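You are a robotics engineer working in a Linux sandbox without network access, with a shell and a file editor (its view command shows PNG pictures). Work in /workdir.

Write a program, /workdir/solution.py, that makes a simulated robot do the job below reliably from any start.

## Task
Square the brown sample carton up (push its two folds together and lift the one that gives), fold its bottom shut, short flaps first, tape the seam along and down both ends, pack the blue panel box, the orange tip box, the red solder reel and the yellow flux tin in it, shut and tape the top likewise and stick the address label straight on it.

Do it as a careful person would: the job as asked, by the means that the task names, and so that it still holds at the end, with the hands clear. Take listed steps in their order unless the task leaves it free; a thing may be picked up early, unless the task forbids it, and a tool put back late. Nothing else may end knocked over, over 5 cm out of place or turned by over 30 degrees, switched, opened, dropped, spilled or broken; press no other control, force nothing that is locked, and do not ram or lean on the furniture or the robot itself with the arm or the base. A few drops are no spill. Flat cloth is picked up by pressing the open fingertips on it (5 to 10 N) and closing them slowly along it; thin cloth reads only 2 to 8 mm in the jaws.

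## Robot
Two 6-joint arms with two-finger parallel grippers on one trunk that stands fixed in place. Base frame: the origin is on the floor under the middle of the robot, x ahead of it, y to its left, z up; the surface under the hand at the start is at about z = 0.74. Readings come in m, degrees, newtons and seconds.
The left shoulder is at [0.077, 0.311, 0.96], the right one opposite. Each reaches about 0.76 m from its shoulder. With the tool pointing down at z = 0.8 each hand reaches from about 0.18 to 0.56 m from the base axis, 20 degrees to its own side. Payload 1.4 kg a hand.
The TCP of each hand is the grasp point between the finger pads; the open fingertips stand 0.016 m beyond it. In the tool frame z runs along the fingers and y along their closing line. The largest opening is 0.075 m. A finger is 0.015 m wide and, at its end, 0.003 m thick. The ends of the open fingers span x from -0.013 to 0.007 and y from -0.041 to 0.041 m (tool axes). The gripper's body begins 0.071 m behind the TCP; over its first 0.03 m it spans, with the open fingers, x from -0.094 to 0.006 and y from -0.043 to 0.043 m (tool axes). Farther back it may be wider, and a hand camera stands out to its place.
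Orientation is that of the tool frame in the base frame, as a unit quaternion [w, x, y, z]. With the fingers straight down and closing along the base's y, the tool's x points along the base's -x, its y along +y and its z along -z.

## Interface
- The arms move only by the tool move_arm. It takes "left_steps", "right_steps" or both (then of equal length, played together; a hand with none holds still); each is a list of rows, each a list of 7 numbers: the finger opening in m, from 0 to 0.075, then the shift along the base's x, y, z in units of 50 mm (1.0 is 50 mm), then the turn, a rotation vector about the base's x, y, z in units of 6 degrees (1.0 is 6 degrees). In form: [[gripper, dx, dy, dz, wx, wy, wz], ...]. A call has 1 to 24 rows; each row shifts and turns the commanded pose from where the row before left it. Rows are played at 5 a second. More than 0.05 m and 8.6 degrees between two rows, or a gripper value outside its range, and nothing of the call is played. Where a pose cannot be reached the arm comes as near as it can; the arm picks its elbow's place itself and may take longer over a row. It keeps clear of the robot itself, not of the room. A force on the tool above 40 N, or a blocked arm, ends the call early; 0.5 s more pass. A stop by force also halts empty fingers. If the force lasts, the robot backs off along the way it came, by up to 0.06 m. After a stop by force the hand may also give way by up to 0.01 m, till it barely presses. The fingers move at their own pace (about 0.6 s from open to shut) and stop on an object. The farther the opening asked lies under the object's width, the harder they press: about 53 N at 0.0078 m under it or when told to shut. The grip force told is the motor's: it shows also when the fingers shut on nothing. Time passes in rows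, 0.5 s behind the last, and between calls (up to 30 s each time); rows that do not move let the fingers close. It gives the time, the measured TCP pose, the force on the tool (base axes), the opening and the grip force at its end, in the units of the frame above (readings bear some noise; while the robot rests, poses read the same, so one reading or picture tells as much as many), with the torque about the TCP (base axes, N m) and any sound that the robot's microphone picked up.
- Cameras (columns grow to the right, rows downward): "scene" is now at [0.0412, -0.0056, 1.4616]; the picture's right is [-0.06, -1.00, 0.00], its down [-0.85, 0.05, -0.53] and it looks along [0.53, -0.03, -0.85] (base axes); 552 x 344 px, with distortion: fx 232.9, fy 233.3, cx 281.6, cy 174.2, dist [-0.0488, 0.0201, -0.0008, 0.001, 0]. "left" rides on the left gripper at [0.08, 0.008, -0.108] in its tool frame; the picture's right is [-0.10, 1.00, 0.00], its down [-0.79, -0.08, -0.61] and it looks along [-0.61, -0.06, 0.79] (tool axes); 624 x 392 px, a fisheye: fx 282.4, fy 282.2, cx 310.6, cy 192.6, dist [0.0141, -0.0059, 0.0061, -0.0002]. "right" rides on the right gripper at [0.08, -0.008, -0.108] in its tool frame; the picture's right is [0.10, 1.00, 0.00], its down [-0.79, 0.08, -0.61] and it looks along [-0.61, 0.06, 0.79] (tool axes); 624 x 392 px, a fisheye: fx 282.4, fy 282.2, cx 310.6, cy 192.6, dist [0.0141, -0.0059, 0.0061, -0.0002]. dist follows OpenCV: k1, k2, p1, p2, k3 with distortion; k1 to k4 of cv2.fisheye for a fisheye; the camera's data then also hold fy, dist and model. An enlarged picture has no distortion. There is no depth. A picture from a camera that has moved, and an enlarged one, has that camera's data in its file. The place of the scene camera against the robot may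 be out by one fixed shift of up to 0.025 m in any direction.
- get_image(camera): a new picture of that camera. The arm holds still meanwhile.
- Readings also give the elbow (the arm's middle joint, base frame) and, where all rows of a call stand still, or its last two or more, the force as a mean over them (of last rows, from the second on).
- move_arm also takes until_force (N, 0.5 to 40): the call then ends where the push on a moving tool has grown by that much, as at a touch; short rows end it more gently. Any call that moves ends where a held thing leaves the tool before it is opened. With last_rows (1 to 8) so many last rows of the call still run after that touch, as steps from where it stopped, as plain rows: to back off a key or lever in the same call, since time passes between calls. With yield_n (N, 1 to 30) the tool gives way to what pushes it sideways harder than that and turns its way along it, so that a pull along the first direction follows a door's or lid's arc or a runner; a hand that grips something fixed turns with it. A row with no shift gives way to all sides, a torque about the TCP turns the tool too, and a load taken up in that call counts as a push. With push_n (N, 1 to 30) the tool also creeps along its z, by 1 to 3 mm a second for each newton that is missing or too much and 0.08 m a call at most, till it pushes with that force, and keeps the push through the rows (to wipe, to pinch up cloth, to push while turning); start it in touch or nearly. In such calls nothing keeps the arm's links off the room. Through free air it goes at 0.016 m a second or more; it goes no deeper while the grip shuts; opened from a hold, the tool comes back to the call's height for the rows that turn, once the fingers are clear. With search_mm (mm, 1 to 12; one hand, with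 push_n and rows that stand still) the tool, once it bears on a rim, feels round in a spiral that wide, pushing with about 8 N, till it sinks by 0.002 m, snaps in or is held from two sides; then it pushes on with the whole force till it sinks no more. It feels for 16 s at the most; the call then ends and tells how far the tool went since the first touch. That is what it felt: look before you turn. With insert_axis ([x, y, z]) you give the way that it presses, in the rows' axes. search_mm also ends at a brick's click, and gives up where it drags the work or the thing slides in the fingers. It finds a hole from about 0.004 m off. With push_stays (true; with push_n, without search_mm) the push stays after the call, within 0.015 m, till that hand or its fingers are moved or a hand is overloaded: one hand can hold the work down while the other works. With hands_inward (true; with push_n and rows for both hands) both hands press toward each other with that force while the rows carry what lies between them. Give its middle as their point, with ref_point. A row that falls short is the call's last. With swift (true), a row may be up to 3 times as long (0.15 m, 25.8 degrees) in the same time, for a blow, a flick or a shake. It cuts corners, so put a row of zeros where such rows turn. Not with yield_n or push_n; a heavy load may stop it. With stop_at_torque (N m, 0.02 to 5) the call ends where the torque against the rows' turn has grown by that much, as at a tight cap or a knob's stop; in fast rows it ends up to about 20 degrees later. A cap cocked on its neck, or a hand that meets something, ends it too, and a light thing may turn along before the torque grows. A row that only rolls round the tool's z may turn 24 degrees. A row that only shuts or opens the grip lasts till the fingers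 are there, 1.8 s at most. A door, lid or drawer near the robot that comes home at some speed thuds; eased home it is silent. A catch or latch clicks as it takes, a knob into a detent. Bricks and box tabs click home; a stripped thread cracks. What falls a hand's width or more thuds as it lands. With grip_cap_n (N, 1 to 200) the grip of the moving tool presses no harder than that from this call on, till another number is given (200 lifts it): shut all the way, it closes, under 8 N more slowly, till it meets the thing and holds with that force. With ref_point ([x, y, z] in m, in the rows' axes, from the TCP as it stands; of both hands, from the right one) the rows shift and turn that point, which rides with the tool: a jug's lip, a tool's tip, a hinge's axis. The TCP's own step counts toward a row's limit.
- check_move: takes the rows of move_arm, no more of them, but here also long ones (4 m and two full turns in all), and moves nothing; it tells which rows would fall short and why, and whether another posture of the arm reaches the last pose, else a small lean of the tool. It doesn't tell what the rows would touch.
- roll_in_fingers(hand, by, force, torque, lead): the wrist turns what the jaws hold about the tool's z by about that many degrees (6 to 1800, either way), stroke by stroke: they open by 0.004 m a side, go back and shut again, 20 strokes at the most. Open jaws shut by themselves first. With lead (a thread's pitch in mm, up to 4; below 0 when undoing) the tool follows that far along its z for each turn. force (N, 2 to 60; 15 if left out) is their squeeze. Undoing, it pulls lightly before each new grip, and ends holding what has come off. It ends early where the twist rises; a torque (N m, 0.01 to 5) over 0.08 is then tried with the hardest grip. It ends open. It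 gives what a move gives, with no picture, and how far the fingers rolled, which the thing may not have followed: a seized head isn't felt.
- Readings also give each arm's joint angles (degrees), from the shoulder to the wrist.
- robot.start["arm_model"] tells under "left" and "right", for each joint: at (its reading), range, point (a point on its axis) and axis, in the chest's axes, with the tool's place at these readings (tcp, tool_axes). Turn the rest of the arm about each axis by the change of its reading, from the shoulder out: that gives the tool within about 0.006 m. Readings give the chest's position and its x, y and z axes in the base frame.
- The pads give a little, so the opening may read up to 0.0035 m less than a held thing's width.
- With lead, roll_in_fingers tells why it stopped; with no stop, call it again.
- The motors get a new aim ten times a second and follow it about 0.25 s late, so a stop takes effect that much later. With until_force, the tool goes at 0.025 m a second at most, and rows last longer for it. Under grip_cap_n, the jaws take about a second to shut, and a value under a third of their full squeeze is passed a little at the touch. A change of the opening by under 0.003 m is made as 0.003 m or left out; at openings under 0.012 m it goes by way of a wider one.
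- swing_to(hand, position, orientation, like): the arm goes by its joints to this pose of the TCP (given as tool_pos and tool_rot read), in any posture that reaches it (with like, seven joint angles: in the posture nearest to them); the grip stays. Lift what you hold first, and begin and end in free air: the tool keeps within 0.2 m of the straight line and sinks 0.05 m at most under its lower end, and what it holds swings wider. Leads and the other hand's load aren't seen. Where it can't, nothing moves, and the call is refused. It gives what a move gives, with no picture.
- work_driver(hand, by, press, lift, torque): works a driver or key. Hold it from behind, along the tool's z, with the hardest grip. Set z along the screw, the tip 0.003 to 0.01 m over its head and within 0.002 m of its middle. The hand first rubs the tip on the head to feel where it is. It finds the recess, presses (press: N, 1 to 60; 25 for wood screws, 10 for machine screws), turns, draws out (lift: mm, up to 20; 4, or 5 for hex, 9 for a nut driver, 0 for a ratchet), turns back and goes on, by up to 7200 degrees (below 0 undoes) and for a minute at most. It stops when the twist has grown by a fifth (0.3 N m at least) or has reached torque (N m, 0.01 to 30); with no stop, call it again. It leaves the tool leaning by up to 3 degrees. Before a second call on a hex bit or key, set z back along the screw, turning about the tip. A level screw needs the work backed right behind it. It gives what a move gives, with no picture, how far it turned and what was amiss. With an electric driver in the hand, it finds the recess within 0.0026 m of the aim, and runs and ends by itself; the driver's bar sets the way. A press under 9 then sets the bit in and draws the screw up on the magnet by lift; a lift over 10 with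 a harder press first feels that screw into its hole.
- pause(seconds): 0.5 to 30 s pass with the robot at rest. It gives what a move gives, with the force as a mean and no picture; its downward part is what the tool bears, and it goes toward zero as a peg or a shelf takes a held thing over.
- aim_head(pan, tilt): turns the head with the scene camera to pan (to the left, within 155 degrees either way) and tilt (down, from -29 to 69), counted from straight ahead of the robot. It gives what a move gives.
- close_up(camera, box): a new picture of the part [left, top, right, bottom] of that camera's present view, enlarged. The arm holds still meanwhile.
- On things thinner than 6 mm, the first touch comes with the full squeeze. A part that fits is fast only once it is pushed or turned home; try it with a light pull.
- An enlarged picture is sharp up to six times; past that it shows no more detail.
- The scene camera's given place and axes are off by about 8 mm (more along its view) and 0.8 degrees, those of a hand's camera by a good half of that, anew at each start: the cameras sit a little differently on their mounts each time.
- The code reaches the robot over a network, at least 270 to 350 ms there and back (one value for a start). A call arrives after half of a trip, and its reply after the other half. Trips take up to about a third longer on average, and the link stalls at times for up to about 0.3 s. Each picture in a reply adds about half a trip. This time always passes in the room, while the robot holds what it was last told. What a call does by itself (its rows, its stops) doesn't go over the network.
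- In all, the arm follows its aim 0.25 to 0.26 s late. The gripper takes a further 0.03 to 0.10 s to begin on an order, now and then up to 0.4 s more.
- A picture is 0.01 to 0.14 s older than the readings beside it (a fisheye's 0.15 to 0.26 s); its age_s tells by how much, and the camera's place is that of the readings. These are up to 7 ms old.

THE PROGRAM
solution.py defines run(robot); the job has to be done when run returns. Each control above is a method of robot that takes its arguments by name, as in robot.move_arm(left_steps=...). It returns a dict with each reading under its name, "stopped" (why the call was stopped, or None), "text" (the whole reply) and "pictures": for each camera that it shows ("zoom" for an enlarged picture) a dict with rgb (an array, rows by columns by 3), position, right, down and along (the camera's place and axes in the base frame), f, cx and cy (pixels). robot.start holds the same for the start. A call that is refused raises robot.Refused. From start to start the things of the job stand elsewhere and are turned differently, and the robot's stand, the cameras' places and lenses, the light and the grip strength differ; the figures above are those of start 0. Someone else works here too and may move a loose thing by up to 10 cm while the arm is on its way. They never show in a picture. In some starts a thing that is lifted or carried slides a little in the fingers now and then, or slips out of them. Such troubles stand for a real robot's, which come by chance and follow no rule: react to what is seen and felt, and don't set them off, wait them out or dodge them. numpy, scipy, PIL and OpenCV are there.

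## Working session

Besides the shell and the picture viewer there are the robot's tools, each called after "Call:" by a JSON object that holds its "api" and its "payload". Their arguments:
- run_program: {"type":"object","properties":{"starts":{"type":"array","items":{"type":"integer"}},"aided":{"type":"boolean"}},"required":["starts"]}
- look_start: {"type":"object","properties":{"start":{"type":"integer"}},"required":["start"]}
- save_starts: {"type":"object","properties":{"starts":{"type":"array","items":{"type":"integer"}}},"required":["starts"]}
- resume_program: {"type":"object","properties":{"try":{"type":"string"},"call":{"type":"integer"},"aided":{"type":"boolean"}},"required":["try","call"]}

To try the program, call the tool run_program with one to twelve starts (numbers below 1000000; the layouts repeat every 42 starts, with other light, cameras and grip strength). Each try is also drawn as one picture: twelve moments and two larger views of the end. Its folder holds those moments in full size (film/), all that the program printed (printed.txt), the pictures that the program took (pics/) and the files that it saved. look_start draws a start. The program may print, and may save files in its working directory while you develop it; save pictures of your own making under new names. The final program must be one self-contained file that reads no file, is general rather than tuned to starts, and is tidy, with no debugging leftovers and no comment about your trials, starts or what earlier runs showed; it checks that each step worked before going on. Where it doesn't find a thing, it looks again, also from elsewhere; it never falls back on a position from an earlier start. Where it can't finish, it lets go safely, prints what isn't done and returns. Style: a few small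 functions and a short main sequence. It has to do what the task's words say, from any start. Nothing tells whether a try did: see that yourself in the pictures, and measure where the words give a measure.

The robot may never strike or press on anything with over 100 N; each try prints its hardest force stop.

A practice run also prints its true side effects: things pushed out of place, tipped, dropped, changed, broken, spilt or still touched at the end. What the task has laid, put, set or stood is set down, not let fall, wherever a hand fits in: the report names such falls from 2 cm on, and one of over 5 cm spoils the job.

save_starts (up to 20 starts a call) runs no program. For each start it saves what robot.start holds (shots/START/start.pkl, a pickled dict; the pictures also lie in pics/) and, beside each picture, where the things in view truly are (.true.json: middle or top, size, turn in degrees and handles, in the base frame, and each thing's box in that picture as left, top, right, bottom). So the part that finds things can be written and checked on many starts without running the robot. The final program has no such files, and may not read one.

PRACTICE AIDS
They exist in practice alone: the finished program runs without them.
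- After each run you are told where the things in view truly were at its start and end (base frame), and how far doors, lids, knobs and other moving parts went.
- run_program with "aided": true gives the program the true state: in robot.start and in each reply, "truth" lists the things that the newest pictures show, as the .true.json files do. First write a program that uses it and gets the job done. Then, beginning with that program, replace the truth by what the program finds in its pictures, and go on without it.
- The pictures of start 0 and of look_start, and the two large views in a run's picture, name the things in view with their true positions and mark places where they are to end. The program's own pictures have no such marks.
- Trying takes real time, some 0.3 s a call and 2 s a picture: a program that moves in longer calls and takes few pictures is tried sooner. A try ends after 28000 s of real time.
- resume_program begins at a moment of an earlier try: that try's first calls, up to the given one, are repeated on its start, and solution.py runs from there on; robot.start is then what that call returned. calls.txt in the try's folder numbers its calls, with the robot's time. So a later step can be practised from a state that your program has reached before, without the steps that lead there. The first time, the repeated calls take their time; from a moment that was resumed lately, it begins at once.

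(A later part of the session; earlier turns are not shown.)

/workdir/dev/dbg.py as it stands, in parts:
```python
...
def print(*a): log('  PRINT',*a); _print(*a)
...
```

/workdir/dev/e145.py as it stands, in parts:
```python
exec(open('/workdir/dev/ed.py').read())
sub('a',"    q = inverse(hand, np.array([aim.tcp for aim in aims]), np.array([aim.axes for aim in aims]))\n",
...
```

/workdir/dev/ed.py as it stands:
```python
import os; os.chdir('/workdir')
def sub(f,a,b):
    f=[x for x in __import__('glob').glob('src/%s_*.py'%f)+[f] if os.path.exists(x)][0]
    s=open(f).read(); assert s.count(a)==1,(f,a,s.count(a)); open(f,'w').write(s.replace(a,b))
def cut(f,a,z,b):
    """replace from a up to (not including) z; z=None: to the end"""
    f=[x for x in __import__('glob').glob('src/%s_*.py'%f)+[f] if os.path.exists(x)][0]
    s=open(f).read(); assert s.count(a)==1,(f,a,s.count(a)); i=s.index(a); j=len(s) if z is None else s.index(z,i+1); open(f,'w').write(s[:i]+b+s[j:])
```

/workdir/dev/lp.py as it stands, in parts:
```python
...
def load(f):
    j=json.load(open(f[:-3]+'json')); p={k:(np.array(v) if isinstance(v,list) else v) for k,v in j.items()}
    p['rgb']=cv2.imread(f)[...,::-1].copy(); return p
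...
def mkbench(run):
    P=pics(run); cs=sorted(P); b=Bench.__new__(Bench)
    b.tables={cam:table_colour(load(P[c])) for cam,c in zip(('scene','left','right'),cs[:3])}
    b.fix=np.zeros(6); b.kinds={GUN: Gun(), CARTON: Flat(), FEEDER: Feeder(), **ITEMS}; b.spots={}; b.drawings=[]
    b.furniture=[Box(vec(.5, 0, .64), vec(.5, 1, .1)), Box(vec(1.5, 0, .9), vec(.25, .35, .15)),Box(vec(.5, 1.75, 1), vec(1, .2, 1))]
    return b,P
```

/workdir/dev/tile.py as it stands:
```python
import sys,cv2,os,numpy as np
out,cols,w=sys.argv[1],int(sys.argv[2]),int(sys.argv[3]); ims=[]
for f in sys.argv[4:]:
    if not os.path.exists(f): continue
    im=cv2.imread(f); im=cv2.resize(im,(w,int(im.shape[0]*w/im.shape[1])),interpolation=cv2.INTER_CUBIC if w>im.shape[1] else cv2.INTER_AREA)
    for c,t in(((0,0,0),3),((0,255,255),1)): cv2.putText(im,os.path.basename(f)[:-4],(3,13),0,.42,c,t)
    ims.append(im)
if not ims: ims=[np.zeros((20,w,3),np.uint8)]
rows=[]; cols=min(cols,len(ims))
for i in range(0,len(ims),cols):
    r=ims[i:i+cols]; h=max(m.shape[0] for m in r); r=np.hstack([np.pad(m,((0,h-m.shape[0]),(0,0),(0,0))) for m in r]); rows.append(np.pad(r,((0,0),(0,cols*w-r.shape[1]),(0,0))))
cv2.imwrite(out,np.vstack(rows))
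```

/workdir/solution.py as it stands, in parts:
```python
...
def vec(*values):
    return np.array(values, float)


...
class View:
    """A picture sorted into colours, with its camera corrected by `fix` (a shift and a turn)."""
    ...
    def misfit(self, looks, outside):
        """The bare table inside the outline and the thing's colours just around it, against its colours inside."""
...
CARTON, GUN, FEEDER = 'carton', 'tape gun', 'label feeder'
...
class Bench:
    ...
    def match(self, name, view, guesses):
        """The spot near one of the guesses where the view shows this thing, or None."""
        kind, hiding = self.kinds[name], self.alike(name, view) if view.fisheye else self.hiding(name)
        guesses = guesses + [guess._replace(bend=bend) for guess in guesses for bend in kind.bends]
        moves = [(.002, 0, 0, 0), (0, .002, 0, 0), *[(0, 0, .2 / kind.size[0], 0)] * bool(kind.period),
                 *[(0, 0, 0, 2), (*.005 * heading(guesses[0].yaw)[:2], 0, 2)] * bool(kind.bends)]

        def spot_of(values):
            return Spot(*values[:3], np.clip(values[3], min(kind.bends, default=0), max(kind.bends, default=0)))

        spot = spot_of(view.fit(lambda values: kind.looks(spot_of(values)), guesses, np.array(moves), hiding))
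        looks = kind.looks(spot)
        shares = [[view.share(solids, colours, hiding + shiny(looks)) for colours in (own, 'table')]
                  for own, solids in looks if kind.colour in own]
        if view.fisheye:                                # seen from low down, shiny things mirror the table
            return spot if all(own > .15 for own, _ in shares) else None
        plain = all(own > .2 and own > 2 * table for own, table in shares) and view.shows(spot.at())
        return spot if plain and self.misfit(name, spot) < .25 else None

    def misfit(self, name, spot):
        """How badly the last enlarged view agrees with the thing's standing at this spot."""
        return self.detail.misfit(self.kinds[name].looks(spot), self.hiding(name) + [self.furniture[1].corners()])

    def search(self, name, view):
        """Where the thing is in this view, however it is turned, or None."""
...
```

View /workdir/view/t.png

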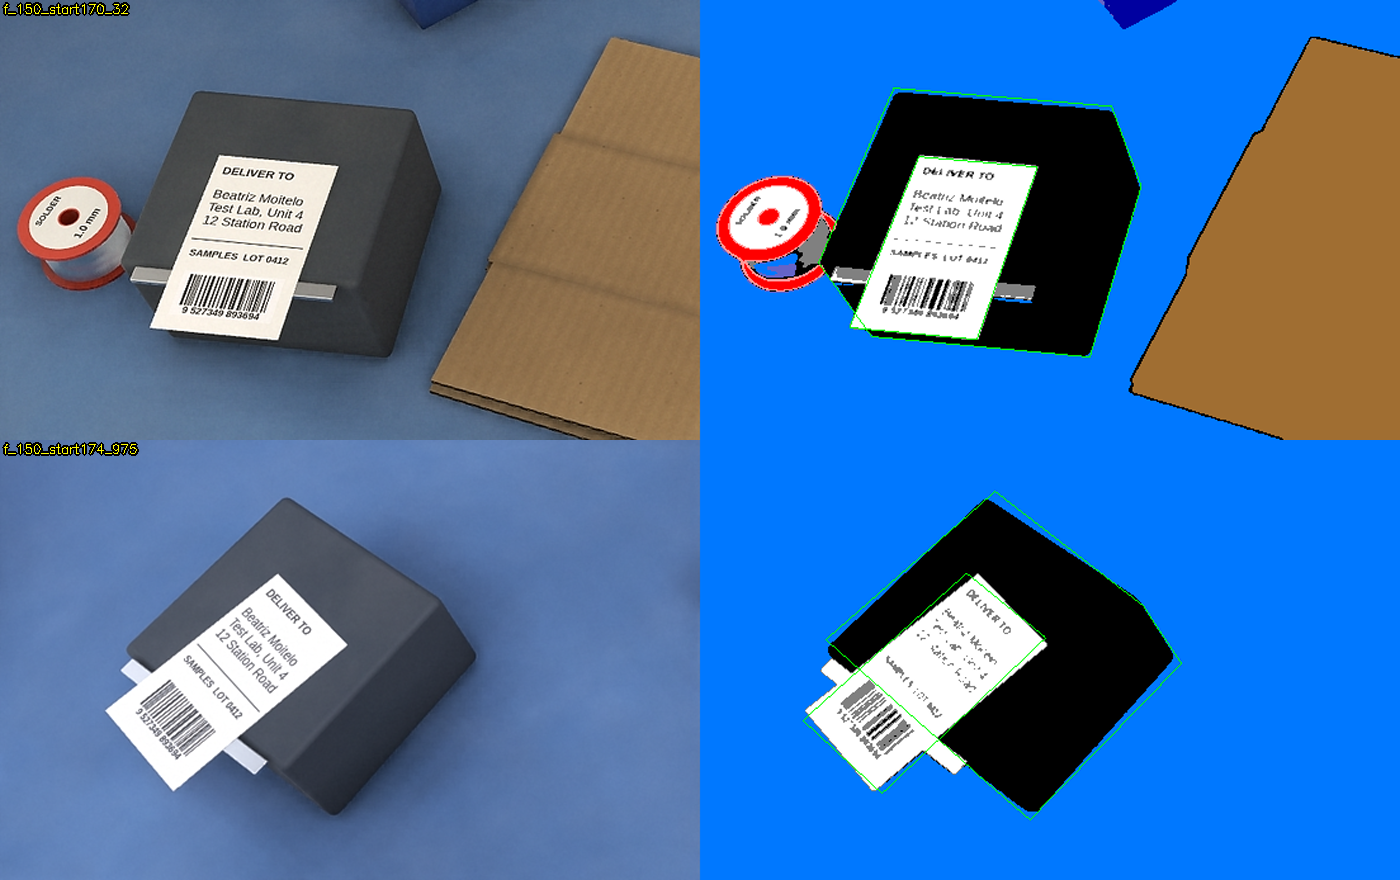

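```bash
cd /workdir && cat > /tmp/e.py <<'E'
exec(open('/workdir/dev/ed.py').read())
sub('e',"""        return spot if plain and self.misfit(name, spot) < .25 else None""",
"""        most = .6 if name == FEEDER and kind.loaded else .25            # its misfit counts against the label alone
        return spot if plain and self.misfit(name, spot) < most else None""")
E
python3 /tmp/e.py && dev/mk; cat > /tmp/a.py <<'E'
exec(open('/workdir/dev/lp.py').read())
for run,tr,c in (('150_start170',(.477,.282,-96),32),('150_start174',(.327,.338,-123),975)):
    b,P=mkbench(run); b.near,b.far,b.right,b.left=.2,1.,-.7,.6
    for dz in (0,-.01,-.02,-.03,.02):
        b.fix=vec(0,0,dz,0,0,0)
        v=View(load(P[c]),b.tables['scene'],b.fix); b.detail=v
        s=b.search(FEEDER,v)
        print(run,dz,s and np.array(s), s and round(b.misfit(FEEDER,s),3))
E
timeout 100 python3 /tmp/a.py; awk 'length>120' solution.py; python3 dev/tile.py view/t.png 3 620 runs/150_start1{71,72,73,75,76,77,78,79,80}/film/$(ls runs/150_start171/film | tail -1); ls runs/150_start171/film
```

```text
08:14:12
150_start170 0 [  0.488   0.289 -95.833   0.   ] 0.161
150_start170 -0.01 [  0.482   0.285 -95.833   0.   ] 0.263
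150_start170 -0.02 [  0.477   0.281 -95.417   0.   ] 0.368
150_start170 -0.03 [  0.471   0.277 -95.833   0.   ] 0.479
150_start170 0.02 [  0.5     0.297 -96.667   0.   ] 0.053
150_start174 0 [   0.343    0.335 -125.833    0.   ] 0.218
150_start174 -0.01 [   0.339    0.329 -127.5      0.   ] 0.301
150_start174 -0.02 [   0.334    0.324 -126.667    0.   ] 0.385
150_start174 -0.03 [   0.33     0.318 -129.167    0.   ] 0.475
150_start174 0.02 [   0.352    0.345 -123.333    0.   ] 0.134
00_0s.png
01_44s.png
02_90s.png
03_210s.png
04_336s.png
05_538s.png
06_777s.png
07_959s.png
08_1186s.png
09_1541s.png
10_1897s.png
11_2232s.png
```

```bash
cd /workdir && python3 - <<'E'
import cv2,numpy as np
ims=[]
for s in (169,171,172,173,175,176,177,178,179,180):
    im=cv2.imread(f'runs/150_start{s}/film.png'); h,w=im.shape[:2]
    if s==169: print(h,w)
    c=im[int(h*.58):,:]
    c=cv2.resize(c,(960,int(960*c.shape[0]/c.shape[1])),interpolation=cv2.INTER_AREA); cv2.putText(c,str(s),(5,40),0,1,(0,0,255),2); ims.append(c)
cv2.imwrite('view/t.png',np.vstack([np.hstack(ims[i:i+2]) for i in range(0,10,2)]))
E
```

```text
1000 1280
```

View /workdir/view/t.png

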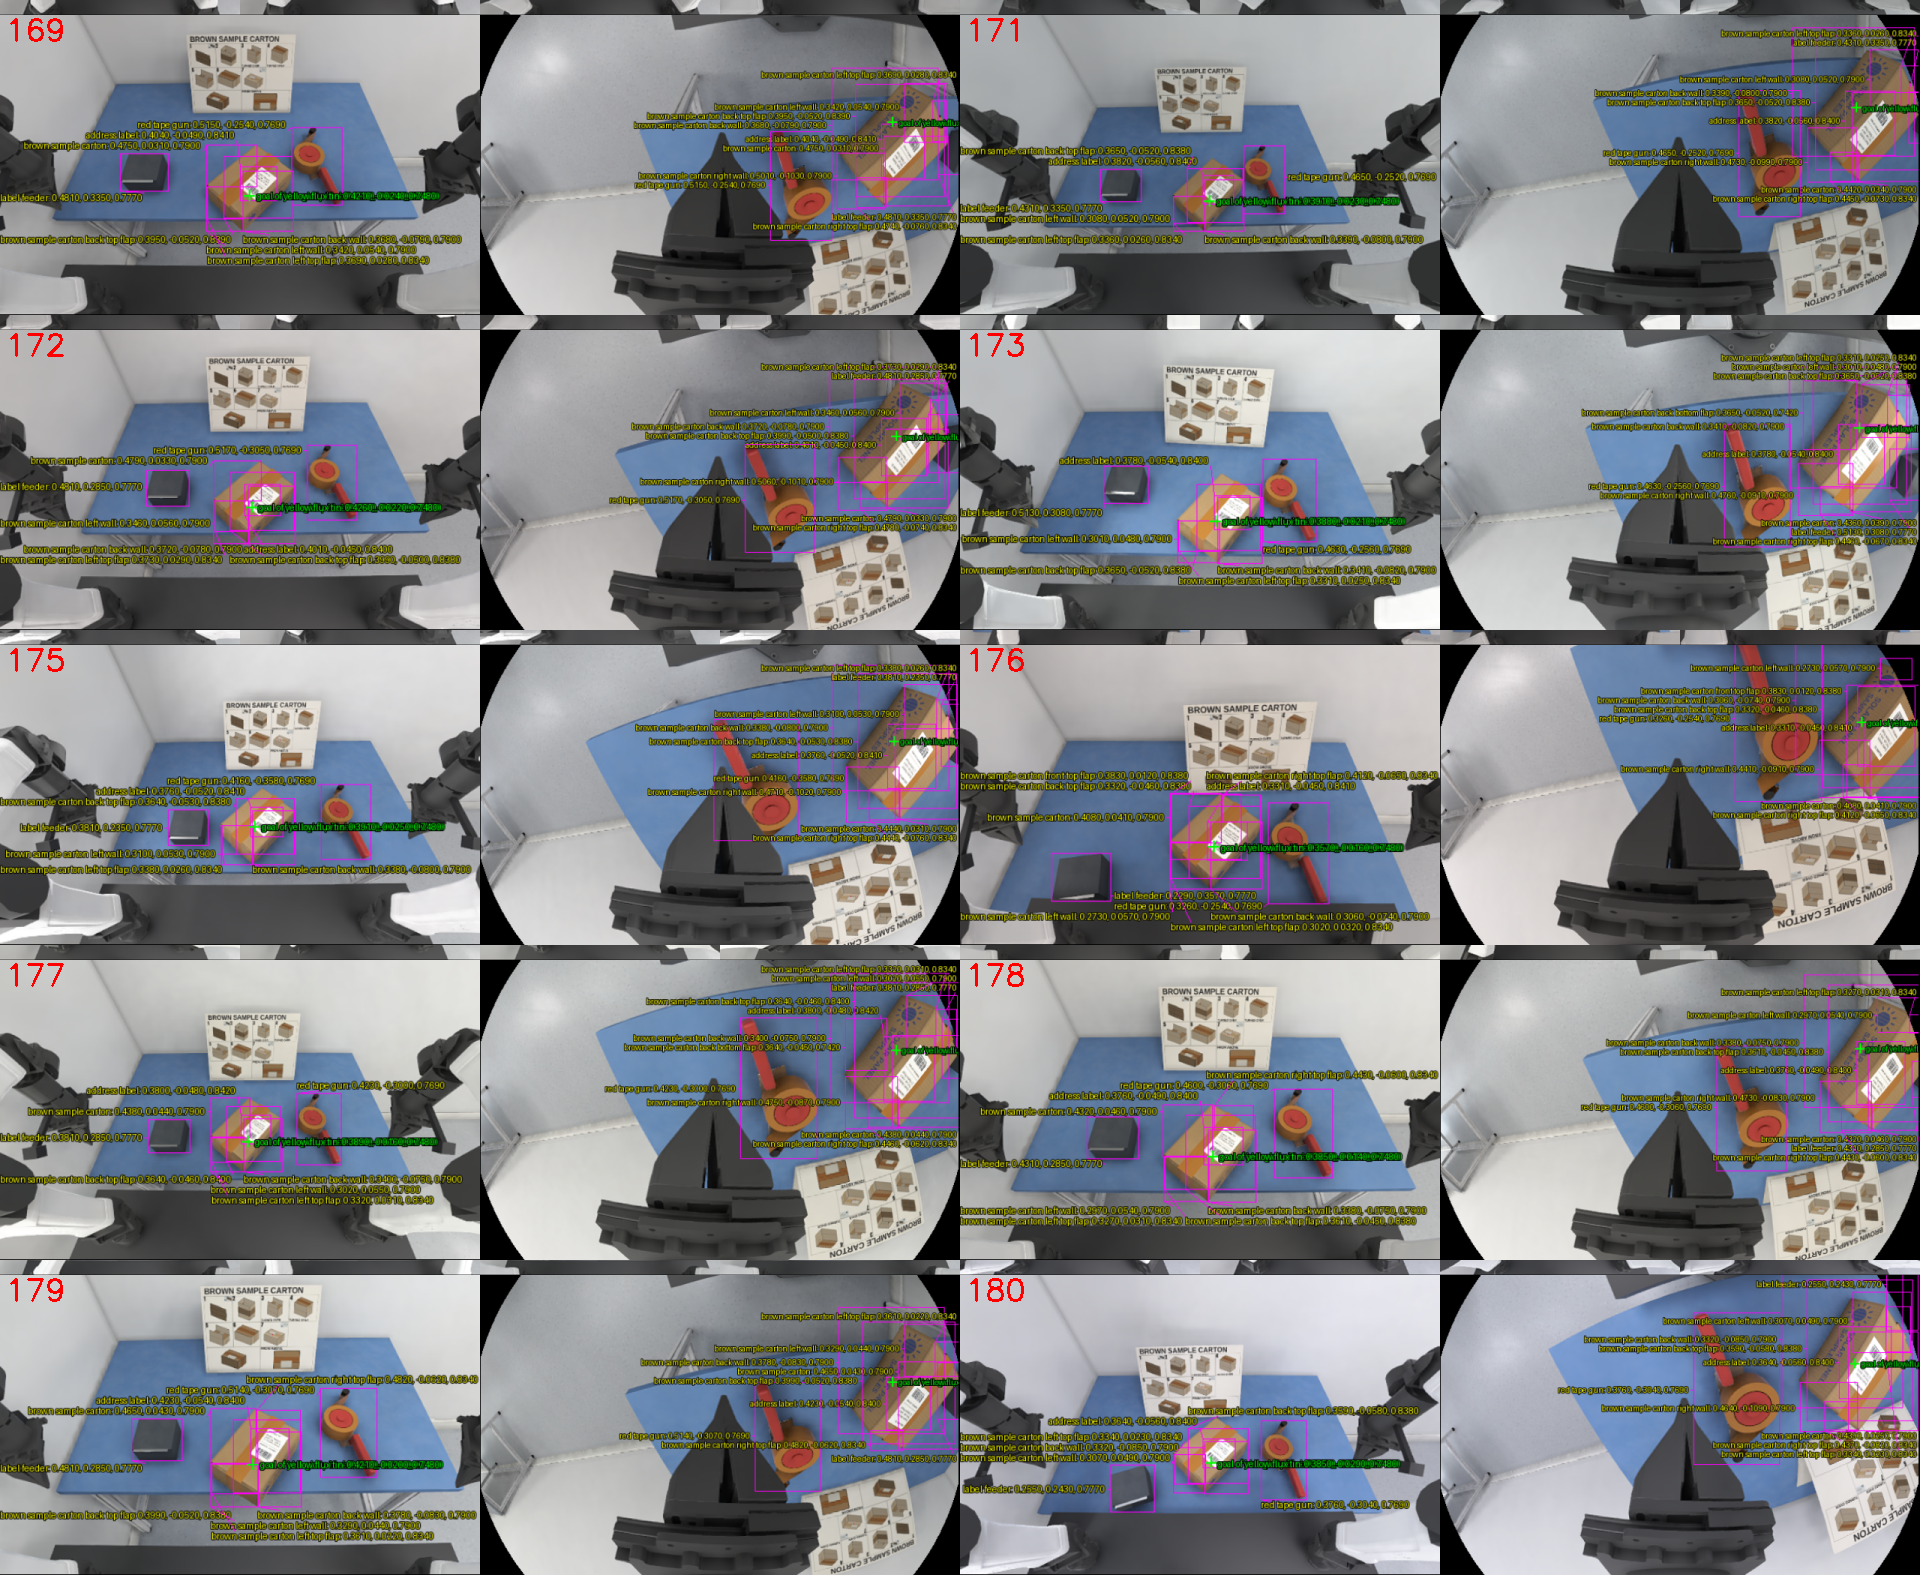

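Call:
{"api": "run_program", "payload": {"starts": [212,216,181,182,183,197,198,199,201,202]}}

```text
start 212: the program ran to its end; ended at 2016 s after 1033 calls; force stops 0; side effects: none; picture: runs/151_start212/film.png
truly, at the start (base frame, m): blue panel box middle [0.688, 0.23, 0.759], turned 129.0 degrees; brown sample carton inside top [0.448, 0.078, 0.818], turned -108.0 degrees; orange tip box middle [0.605, -0.501, 0.752], turned 126.0 degrees; red solder reel middle [0.488, 0.402, 0.756], turned -18.0 degrees; yellow flux tin middle [0.416, -0.482, 0.755], turned -78.0 degrees; address label middle [0.445, 0.285, 0.815], turned -96.0 degrees; brown sample carton left bottom flap middle [0.42, 0.124, 0.748], turned to 0.0 degrees (shut 90.0, open 0.0); label feeder middle [0.477, 0.282, 0.777], turned -96.0 degrees; brown sample carton front bottom flap middle [0.406, 0.091, 0.742], turned to 0.0 degrees (shut 90.0, open 0.0); brown sample carton back bottom flap middle [0.36, -0.052, 0.751], turned to 0.0 degrees (shut 90.0, open 0.0); brown sample carton left wall middle [0.499, 0.099, 0.748], turned to 2.0 degrees (shut 90.0, open 0.0); brown sample carton back wall middle [0.443, -0.078, 0.751], turned to 178.0 degrees (shut 90.0, open 0.0); brown sample carton left top flap middle [0.577, 0.074, 0.748], turned to 0.0 degrees (shut 90.0, open 0.0); brown sample carton front top flap middle [0.57, 0.039, 0.742], turned to 0.0 degrees (shut 90.0, open 0.0); brown sample carton back top flap middle [0.525, -0.104, 0.751], turned to 0.0 degrees (shut 90.0, open 0.0); red tape gun middle [0.469, -0.306, 0.769], turned 10.0 degrees
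truly, at the end (base frame, m): brown sample carton middle [0.438, 0.043, 0.79], turned -37.0 degrees; blue panel box middle [0.375, -0.044, 0.766], turned -37.0 degrees; brown sample carton inside top [0.392, -0.018, 0.748], turned -37.0 degrees; orange tip box middle [0.453, -0.026, 0.759], turned 137.0 degrees; red solder reel middle [0.35, 0.037, 0.763], turned 58.0 degrees; yellow flux tin middle [0.435, -0.084, 0.762], turned -97.0 degrees; address label middle [0.396, -0.049, 0.84], turned -125.0 degrees; label feeder middle [0.478, 0.282, 0.777], turned -96.0 degrees; red tape gun middle [0.47, -0.301, 0.769], turned 11.0 degrees; brown sample carton back wall middle [0.346, -0.08, 0.79], turned to 90.4 degrees (shut 90.0, open 0.0); brown sample carton back top flap middle [0.369, -0.049, 0.838], turned to 90.1 degrees (shut 90.0, open 0.0); brown sample carton left wall middle [0.303, 0.049, 0.79], turned to 89.6 degrees (shut 90.0, open 0.0); brown sample carton left top flap middle [0.333, 0.026, 0.834], turned to 89.8 degrees (shut 90.0, open 0.0); brown sample carton right top flap middle [0.451, -0.063, 0.834], turned to 89.8 degrees (shut 90.0, open 0.0); brown sample carton right wall middle [0.481, -0.086, 0.79], turned to 89.6 degrees (shut 90.0, open 0.0); brown sample carton front top flap middle [0.415, 0.013, 0.838], turned to 90.0 degrees (shut 90.0, open 0.0)
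truly, parts that move: brown sample carton left bottom flap turns from 90 (shut) to 0 (open) degrees: 0 at the start, 0 to 157.7 on the way, 89.7 at the end; brown sample carton front bottom flap turns from 90 (shut) to 0 (open) degrees: 0 at the start, 0 to 90.5 on the way, 90 at the end; brown sample carton back bottom flap turns from 90 (shut) to 0 (open) degrees: 0 at the start, -1.8 to 90.4 on the way, 90 at the end; brown sample carton left wall turns from 90 (shut) to 0 (open) degrees: 2 at the start, 2 to 135 on the way, 89.6 at the end; brown sample carton back wall turns from 90 (shut) to 0 (open) degrees: 178 at the start, 45 to 178 on the way, 90.4 at the end; brown sample carton left top flap turns from 90 (shut) to 0 (open) degrees: 0 at the start, -73.4 to 134.9 on the way, 89.8 at the end; brown sample carton front top flap turns from 90 (shut) to 0 (open) degrees: 0 at the start, -7.6 to 90.3 on the way, 90 at the end; brown sample carton back top flap turns from 90 (shut) to 0 (open) degrees: 0 at the start, -1.1 to 90.3 on the way, 90.1 at the end
Done: calibrate the camera.
Done: find all things.
Done: make room.
Done: square the carton up.
Done: stand it bottom up.
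Done: fold the short bottom flaps.
Done: fold the long bottom flaps.
Done: tape the bottom.
Done: turn the carton over.
Done: pack it.
Done: fold the short top flaps.
Done: fold the long top flaps.
Taping once more, as the tape gun slipped out.
Done: tape the top.
Done: stick the label on.
Done: put the tape gun back.
Done: push the label feeder back.
The carton is packed, taped and labelled.

start 216: the program ran to its end; ended at 1997 s after 1034 calls; force stops 0; side effects: none; picture: runs/151_start216/film.png
truly, at the start (base frame, m): blue panel box middle [0.586, 0.222, 0.759], turned -166.0 degrees; brown sample carton inside top [0.259, 0.016, 0.82], turned -111.0 degrees; orange tip box middle [0.651, -0.388, 0.752], turned -147.0 degrees; red solder reel middle [0.541, -0.024, 0.756], turned -112.0 degrees; yellow flux tin middle [0.345, -0.474, 0.755], turned -161.0 degrees; address label middle [0.299, 0.355, 0.815], turned -122.0 degrees; brown sample carton left wall middle [0.311, 0.035, 0.751], turned to 2.0 degrees (shut 90.0, open 0.0); brown sample carton left bottom flap middle [0.234, 0.064, 0.75], turned to 0.0 degrees (shut 90.0, open 0.0); brown sample carton front bottom flap middle [0.218, 0.033, 0.743], turned to 0.0 degrees (shut 90.0, open 0.0); brown sample carton left top flap middle [0.388, 0.005, 0.752], turned to 0.0 degrees (shut 90.0, open 0.0); brown sample carton back top flap middle [0.326, -0.169, 0.751], turned to 0.1 degrees (shut 90.0, open 0.0); brown sample carton back wall middle [0.245, -0.138, 0.751], turned to 178.0 degrees (shut 90.0, open 0.0); red tape gun middle [0.369, -0.256, 0.769], turned 10.0 degrees; brown sample carton front top flap middle [0.379, -0.029, 0.745], turned to 0.0 degrees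 (shut 90.0, open 0.0); label feeder middle [0.327, 0.338, 0.777], turned -122.0 degrees; brown sample carton back bottom flap middle [0.164, -0.107, 0.75], turned to 0.0 degrees (shut 90.0, open 0.0)
truly, at the end (base frame, m): brown sample carton middle [0.439, 0.04, 0.79], turned -42.0 degrees; blue panel box middle [0.353, -0.034, 0.765], turned -42.0 degrees; brown sample carton inside top [0.388, -0.017, 0.748], turned -42.0 degrees; orange tip box middle [0.448, -0.024, 0.759], turned 134.0 degrees; red solder reel middle [0.351, 0.049, 0.763], turned 81.0 degrees; yellow flux tin middle [0.417, -0.077, 0.762], turned -179.0 degrees; address label middle [0.367, -0.043, 0.841], turned -134.0 degrees; label feeder middle [0.327, 0.338, 0.777], turned -122.0 degrees; red tape gun middle [0.371, -0.256, 0.769], turned 10.0 degrees; brown sample carton back wall middle [0.337, -0.075, 0.79], turned to 90.5 degrees (shut 90.0, open 0.0); brown sample carton back top flap middle [0.362, -0.047, 0.839], turned to 88.4 degrees (shut 90.0, open 0.0); brown sample carton left wall middle [0.305, 0.057, 0.79], turned to 89.5 degrees (shut 90.0, open 0.0); brown sample carton left top flap middle [0.333, 0.032, 0.834], turned to 89.7 degrees (shut 90.0, open 0.0); brown sample carton right top flap middle [0.442, -0.067, 0.834], turned to 89.7 degrees (shut 90.0, open 0.0); brown sample carton right wall middle [0.471, -0.092, 0.79], turned to 89.5 degrees (shut 90.0, open 0.0)
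truly, parts that move: brown sample carton left wall turns from 90 (shut) to 0 (open) degrees: 2 at the start, 2 to 135 on the way, 89.5 at the end; brown sample carton left bottom flap turns from 90 (shut) to 0 (open) degrees: 0 at the start, 0 to 146.4 on the way, 89.7 at the end; brown sample carton front bottom flap turns from 90 (shut) to 0 (open) degrees: 0 at the start, -0.4 to 90.3 on the way, 90 at the end; brown sample carton left top flap turns from 90 (shut) to 0 (open) degrees: 0 at the start, -74.5 to 128.5 on the way, 89.7 at the end; brown sample carton back top flap turns from 90 (shut) to 0 (open) degrees: 0.1 at the start, -1.4 to 90.3 on the way, 88.4 at the end; brown sample carton back wall turns from 90 (shut) to 0 (open) degrees: 178 at the start, 45 to 178 on the way, 90.5 at the end; brown sample carton front top flap turns from 90 (shut) to 0 (open) degrees: 0 at the start, -0.6 to 90.3 on the way, 89.9 at the end; brown sample carton back bottom flap turns from 90 (shut) to 0 (open) degrees: 0 at the start, -0.9 to 90.3 on the way, 90 at the end
Done: calibrate the camera.
Done: find all things.
Done: make room.
Done: square the carton up.
Done: stand it bottom up.
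Done: fold the short bottom flaps.
Done: fold the long bottom flaps.
Done: tape the bottom.
Done: turn the carton over.
Done: pack it.
Done: fold the short top flaps.
Done: fold the long top flaps.
Done: tape the top.
Done: stick the label on.
Done: put the tape gun back.
Done: push the label feeder back.
The carton is packed, taped and labelled.

start 181: the program ran to its end; ended at 2011 s after 1012 calls; force stops 0; side effects: none; picture: runs/151_start181/film.png
truly, at the start (base frame, m): brown sample carton middle [0.44, 0.001, 0.742], turned -7.0 degrees; blue panel box middle [0.506, 0.24, 0.759], turned -164.0 degrees; brown sample carton inside top [0.435, -0.041, 0.818], turned -7.0 degrees; orange tip box middle [0.449, -0.481, 0.752], turned -138.0 degrees; red solder reel middle [0.318, 0.333, 0.756], turned 10.0 degrees; yellow flux tin middle [0.699, -0.32, 0.755], turned -163.0 degrees; address label middle [0.401, 0.372, 0.815], turned -94.0 degrees; brown sample carton left top flap middle [0.416, 0.087, 0.748], turned to 0.0 degrees (shut 90.0, open 0.0); brown sample carton left wall middle [0.406, 0.005, 0.748], turned to 2.0 degrees (shut 90.0, open 0.0); brown sample carton front top flap middle [0.451, 0.086, 0.742], turned to 0.0 degrees (shut 90.0, open 0.0); brown sample carton left bottom flap middle [0.395, -0.077, 0.748], turned to 0.0 degrees (shut 90.0, open 0.0); brown sample carton front bottom flap middle [0.43, -0.085, 0.742], turned to 0.1 degrees (shut 90.0, open 0.0); label feeder middle [0.434, 0.369, 0.777], turned -94.0 degrees; red tape gun middle [0.419, -0.256, 0.769], turned 10.0 degrees; brown sample carton back top flap middle [0.6, 0.068, 0.751], turned to 0.0 degrees (shut 90.0, open 0.0);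 brown sample carton back wall middle [0.589, -0.018, 0.751], turned to 178.0 degrees (shut 90.0, open 0.0)
truly, at the end (base frame, m): brown sample carton middle [0.441, 0.042, 0.79], turned -40.0 degrees; blue panel box middle [0.368, -0.037, 0.764], turned -43.0 degrees; brown sample carton inside top [0.391, -0.016, 0.748], turned -40.0 degrees; orange tip box middle [0.45, -0.02, 0.759], turned 137.0 degrees; red solder reel middle [0.361, 0.045, 0.763], turned 91.0 degrees; yellow flux tin middle [0.431, -0.085, 0.762], turned 151.0 degrees; address label middle [0.376, -0.046, 0.84], turned -131.0 degrees; label feeder middle [0.434, 0.369, 0.777], turned -94.0 degrees; red tape gun middle [0.425, -0.25, 0.769], turned 9.0 degrees; brown sample carton back wall middle [0.341, -0.075, 0.79], turned to 90.2 degrees (shut 90.0, open 0.0); brown sample carton back top flap middle [0.366, -0.046, 0.838], turned to 89.9 degrees (shut 90.0, open 0.0); brown sample carton left wall middle [0.306, 0.056, 0.79], turned to 89.8 degrees (shut 90.0, open 0.0); brown sample carton left top flap middle [0.335, 0.032, 0.834], turned to 89.7 degrees (shut 90.0, open 0.0); brown sample carton right top flap middle [0.447, -0.064, 0.834], turned to 89.7 degrees (shut 90.0, open 0.0); brown sample carton right wall middle [0.476, -0.089, 0.79], turned to 89.8 degrees (shut 90.0, open 0.0)
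truly, parts that move: brown sample carton left top flap turns from 90 (shut) to 0 (open) degrees: 0 at the start, -69.1 to 132.2 on the way, 89.7 at the end; brown sample carton left wall turns from 90 (shut) to 0 (open) degrees: 2 at the start, 2 to 135 on the way, 89.8 at the end; brown sample carton front top flap turns from 90 (shut) to 0 (open) degrees: 0 at the start, -0.5 to 90.3 on the way, 89.9 at the end; brown sample carton left bottom flap turns from 90 (shut) to 0 (open) degrees: 0 at the start, 0 to 149.4 on the way, 89.7 at the end; brown sample carton front bottom flap turns from 90 (shut) to 0 (open) degrees: 0.1 at the start, 0.1 to 90.4 on the way, 90 at the end; brown sample carton back top flap turns from 90 (shut) to 0 (open) degrees: 0 at the start, -1 to 90.3 on the way, 89.9 at the end; brown sample carton back wall turns from 90 (shut) to 0 (open) degrees: 178 at the start, 45 to 178 on the way, 90.2 at the end; brown sample carton back bottom flap turns from 90 (shut) to 0 (open) degrees: 0 at the start, -4 to 90.3 on the way, 90 at the end
Done: calibrate the camera.
Done: find all things.
Done: make room.
Done: square the carton up.
Done: stand it bottom up.
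Done: fold the short bottom flaps.
Done: fold the long bottom flaps.
Done: tape the bottom.
Done: turn the carton over.
Done: pack it.
Done: fold the short top flaps.
Done: fold the long top flaps.
Done: tape the top.
Done: stick the label on.
Done: put the tape gun back.
Done: push the label feeder back.
The carton is packed, taped and labelled.

start 182: the program ran to its end; ended at 709 s after 336 calls; force stops 1, the hardest at 40 N; side effects: none; picture: runs/151_start182/film.png
truly, at the start (base frame, m): brown sample carton middle [0.418, -0.033, 0.742], turned -79.0 degrees; blue panel box middle [0.508, 0.356, 0.759], turned -116.0 degrees; brown sample carton inside top [0.377, -0.041, 0.818], turned -79.0 degrees; orange tip box middle [0.378, -0.578, 0.752], turned 45.0 degrees; red solder reel middle [0.656, 0.013, 0.756], turned -58.0 degrees; yellow flux tin middle [0.632, -0.551, 0.755], turned -172.0 degrees; address label middle [0.37, 0.19, 0.815], turned -79.0 degrees; label feeder middle [0.403, 0.197, 0.777], turned -79.0 degrees; brown sample carton left bottom flap middle [0.331, -0.014, 0.748], turned to 0.0 degrees (shut 90.0, open 0.0); brown sample carton left wall middle [0.412, 0.002, 0.748], turned to 2.0 degrees (shut 90.0, open 0.0); brown sample carton front bottom flap middle [0.334, -0.049, 0.742], turned to 0.0 degrees (shut 90.0, open 0.0); brown sample carton left top flap middle [0.493, 0.017, 0.748], turned to 0.0 degrees (shut 90.0, open 0.0); brown sample carton front top flap middle [0.503, -0.017, 0.742], turned to 0.0 degrees (shut 90.0, open 0.0); brown sample carton back bottom flap middle [0.361, -0.196, 0.751], turned to 0.0 degrees (shut 90.0, open 0.0); red tape gun middle [0.469, -0.356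, 0.769], turned 10.0 degrees; brown sample carton back wall middle [0.446, -0.18, 0.751], turned to 178.0 degrees (shut 90.0, open 0.0)
truly, at the end (base frame, m): brown sample carton middle [0.204, -0.277, 0.041], turned -140.0 degrees; blue panel box middle [0.508, 0.356, 0.759], turned -116.0 degrees; brown sample carton inside top [0.22, -0.297, -0.042], turned -140.0 degrees; orange tip box middle [0.378, -0.578, 0.752], turned 45.0 degrees; red solder reel middle [0.656, 0.013, 0.756], turned -58.0 degrees; yellow flux tin middle [0.632, -0.551, 0.755], turned -172.0 degrees; address label middle [0.37, 0.19, 0.815], turned -79.0 degrees; red tape gun middle [0.345, -0.461, 0.769], turned 38.0 degrees; label feeder middle [0.403, 0.197, 0.777], turned -79.0 degrees
truly, parts that move: brown sample carton left bottom flap turns from 90 (shut) to 0 (open) degrees: 0 at the start, -1.9 to 0 on the way, -0.3 at the end; brown sample carton left wall turns from 90 (shut) to 0 (open) degrees: 2 at the start, 2 to 15.8 on the way, 3.3 at the end; brown sample carton front bottom flap turns from 90 (shut) to 0 (open) degrees: 0 at the start, 0 to 2.4 on the way, 0.3 at the end; brown sample carton left top flap turns from 90 (shut) to 0 (open) degrees: 0 at the start, -2.6 to 0 on the way, -0.5 at the end; brown sample carton front top flap turns from 90 (shut) to 0 (open) degrees: 0 at the start, 0 to 3.1 on the way, 0.3 at the end; brown sample carton back bottom flap turns from 90 (shut) to 0 (open) degrees: 0 at the start, -1.1 to 0 on the way, -0.5 at the end; brown sample carton back wall turns from 90 (shut) to 0 (open) degrees: 178 at the start, 164.2 to 178 on the way, 176.7 at the end; brown sample carton right bottom flap turns from 90 (shut) to 0 (open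) degrees: -0 at the start, -0.1 to -0 on the way, -0.1 at the end
Done: calibrate the camera.
Done: find all things.
Done: make room.
Stopped because the carton is nowhere to be seen. Not done: square the carton up, stand it bottom up, fold the short bottom flaps, fold the long bottom flaps, tape the bottom, turn the carton over, pack it, fold the short top flaps, fold the long top flaps, tape the top, stick the label on, put the tape gun back, push the label feeder back.

start 183: the program ran to its end; ended at 2317 s after 1181 calls; force stops 0; side effects: none; picture: runs/151_start183/film.png
truly, at the start (base frame, m): brown sample carton middle [0.372, 0.114, 0.742], turned -65.0 degrees; blue panel box middle [0.558, 0.072, 0.759], turned -60.0 degrees; brown sample carton inside top [0.334, 0.095, 0.818], turned -65.0 degrees; orange tip box middle [0.673, -0.413, 0.752], turned 159.0 degrees; red solder reel middle [0.448, 0.379, 0.756], turned -38.0 degrees; yellow flux tin middle [0.28, -0.434, 0.755], turned -175.0 degrees; address label middle [0.231, 0.358, 0.815], turned -92.0 degrees; brown sample carton left wall middle [0.357, 0.145, 0.748], turned to 2.0 degrees (shut 90.0, open 0.0); brown sample carton left top flap middle [0.431, 0.181, 0.748], turned to 0.0 degrees (shut 90.0, open 0.0); brown sample carton left bottom flap middle [0.283, 0.11, 0.748], turned to 0.0 degrees (shut 90.0, open 0.0); label feeder middle [0.264, 0.357, 0.777], turned -92.0 degrees; brown sample carton front top flap middle [0.45, 0.151, 0.742], turned to 0.0 degrees (shut 90.0, open 0.0); brown sample carton front bottom flap middle [0.294, 0.076, 0.742], turned to 0.0 degrees (shut 90.0, open 0.0); red tape gun middle [0.369, -0.256, 0.769],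 turned 10.0 degrees; brown sample carton back wall middle [0.437, -0.022, 0.751], turned to 178.0 degrees (shut 90.0, open 0.0); brown sample carton back top flap middle [0.515, 0.015, 0.751], turned to 0.0 degrees (shut 90.0, open 0.0)
truly, at the end (base frame, m): brown sample carton middle [0.434, 0.046, 0.79], turned -40.0 degrees; blue panel box middle [0.356, -0.03, 0.765], turned 140.0 degrees; brown sample carton inside top [0.385, -0.013, 0.748], turned -40.0 degrees; orange tip box middle [0.442, -0.013, 0.759], turned 134.0 degrees; red solder reel middle [0.342, 0.055, 0.763], turned 87.0 degrees; yellow flux tin middle [0.415, -0.066, 0.762], turned -160.0 degrees; address label middle [0.37, -0.042, 0.84], turned -129.0 degrees; label feeder middle [0.227, 0.363, 0.777], turned -92.0 degrees; red tape gun middle [0.365, -0.26, 0.769], turned 9.0 degrees; brown sample carton left wall middle [0.299, 0.059, 0.79], turned to 89.7 degrees (shut 90.0, open 0.0); brown sample carton back wall middle [0.336, -0.072, 0.79], turned to 90.3 degrees (shut 90.0, open 0.0); brown sample carton left top flap middle [0.329, 0.035, 0.834], turned to 89.7 degrees (shut 90.0, open 0.0); brown sample carton back top flap middle [0.36, -0.043, 0.838], turned to 89.8 degrees (shut 90.0, open 0.0); brown sample carton right top flap middle [0.441, -0.06, 0.834], turned to 89.7 degrees (shut 90.0, open 0.0); brown sample carton right wall middle [0.471, -0.085, 0.79], turned to 89.7 degrees (shut 90.0, open 0.0)
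truly, parts that move: brown sample carton left wall turns from 90 (shut) to 0 (open) degrees: 2 at the start, 2 to 135 on the way, 89.7 at the end; brown sample carton left top flap turns from 90 (shut) to 0 (open) degrees: 0 at the start, -72.8 to 130.2 on the way, 89.7 at the end; brown sample carton left bottom flap turns from 90 (shut) to 0 (open) degrees: 0 at the start, 0 to 149.4 on the way, 89.7 at the end; brown sample carton front top flap turns from 90 (shut) to 0 (open) degrees: 0 at the start, -0.5 to 90.3 on the way, 89.9 at the end; brown sample carton front bottom flap turns from 90 (shut) to 0 (open) degrees: 0 at the start, -0.1 to 90.3 on the way, 90 at the end; brown sample carton back wall turns from 90 (shut) to 0 (open) degrees: 178 at the start, 45 to 178 on the way, 90.3 at the end; brown sample carton back top flap turns from 90 (shut) to 0 (open) degrees: 0 at the start, -0.6 to 90.3 on the way, 89.8 at the end; brown sample carton right bottom flap turns from 90 (shut) to 0 (open) degrees: -0 at the start, -0 to 141.4 on the way, 89.7 at the end
Done: calibrate the camera.
Done: find all things.
Done: make room.
Done: square the carton up.
Done: stand it bottom up.
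Done: fold the short bottom flaps.
Done: fold the long bottom flaps.
Done: tape the bottom.
Done: turn the carton over.
Done: pack it.
Done: fold the short top flaps.
Done: fold the long top flaps.
Taping once more, as the tape gun has shifted in the hand.
Done: tape the top.
Done: stick the label on.
Done: put the tape gun back.
Stopped because the label feeder is out of reach. Not done: push the label feeder back.

start 197: the program ran to its end; ended at 1853 s after 945 calls; force stops 0; side effects: none; picture: runs/151_start197/film.png
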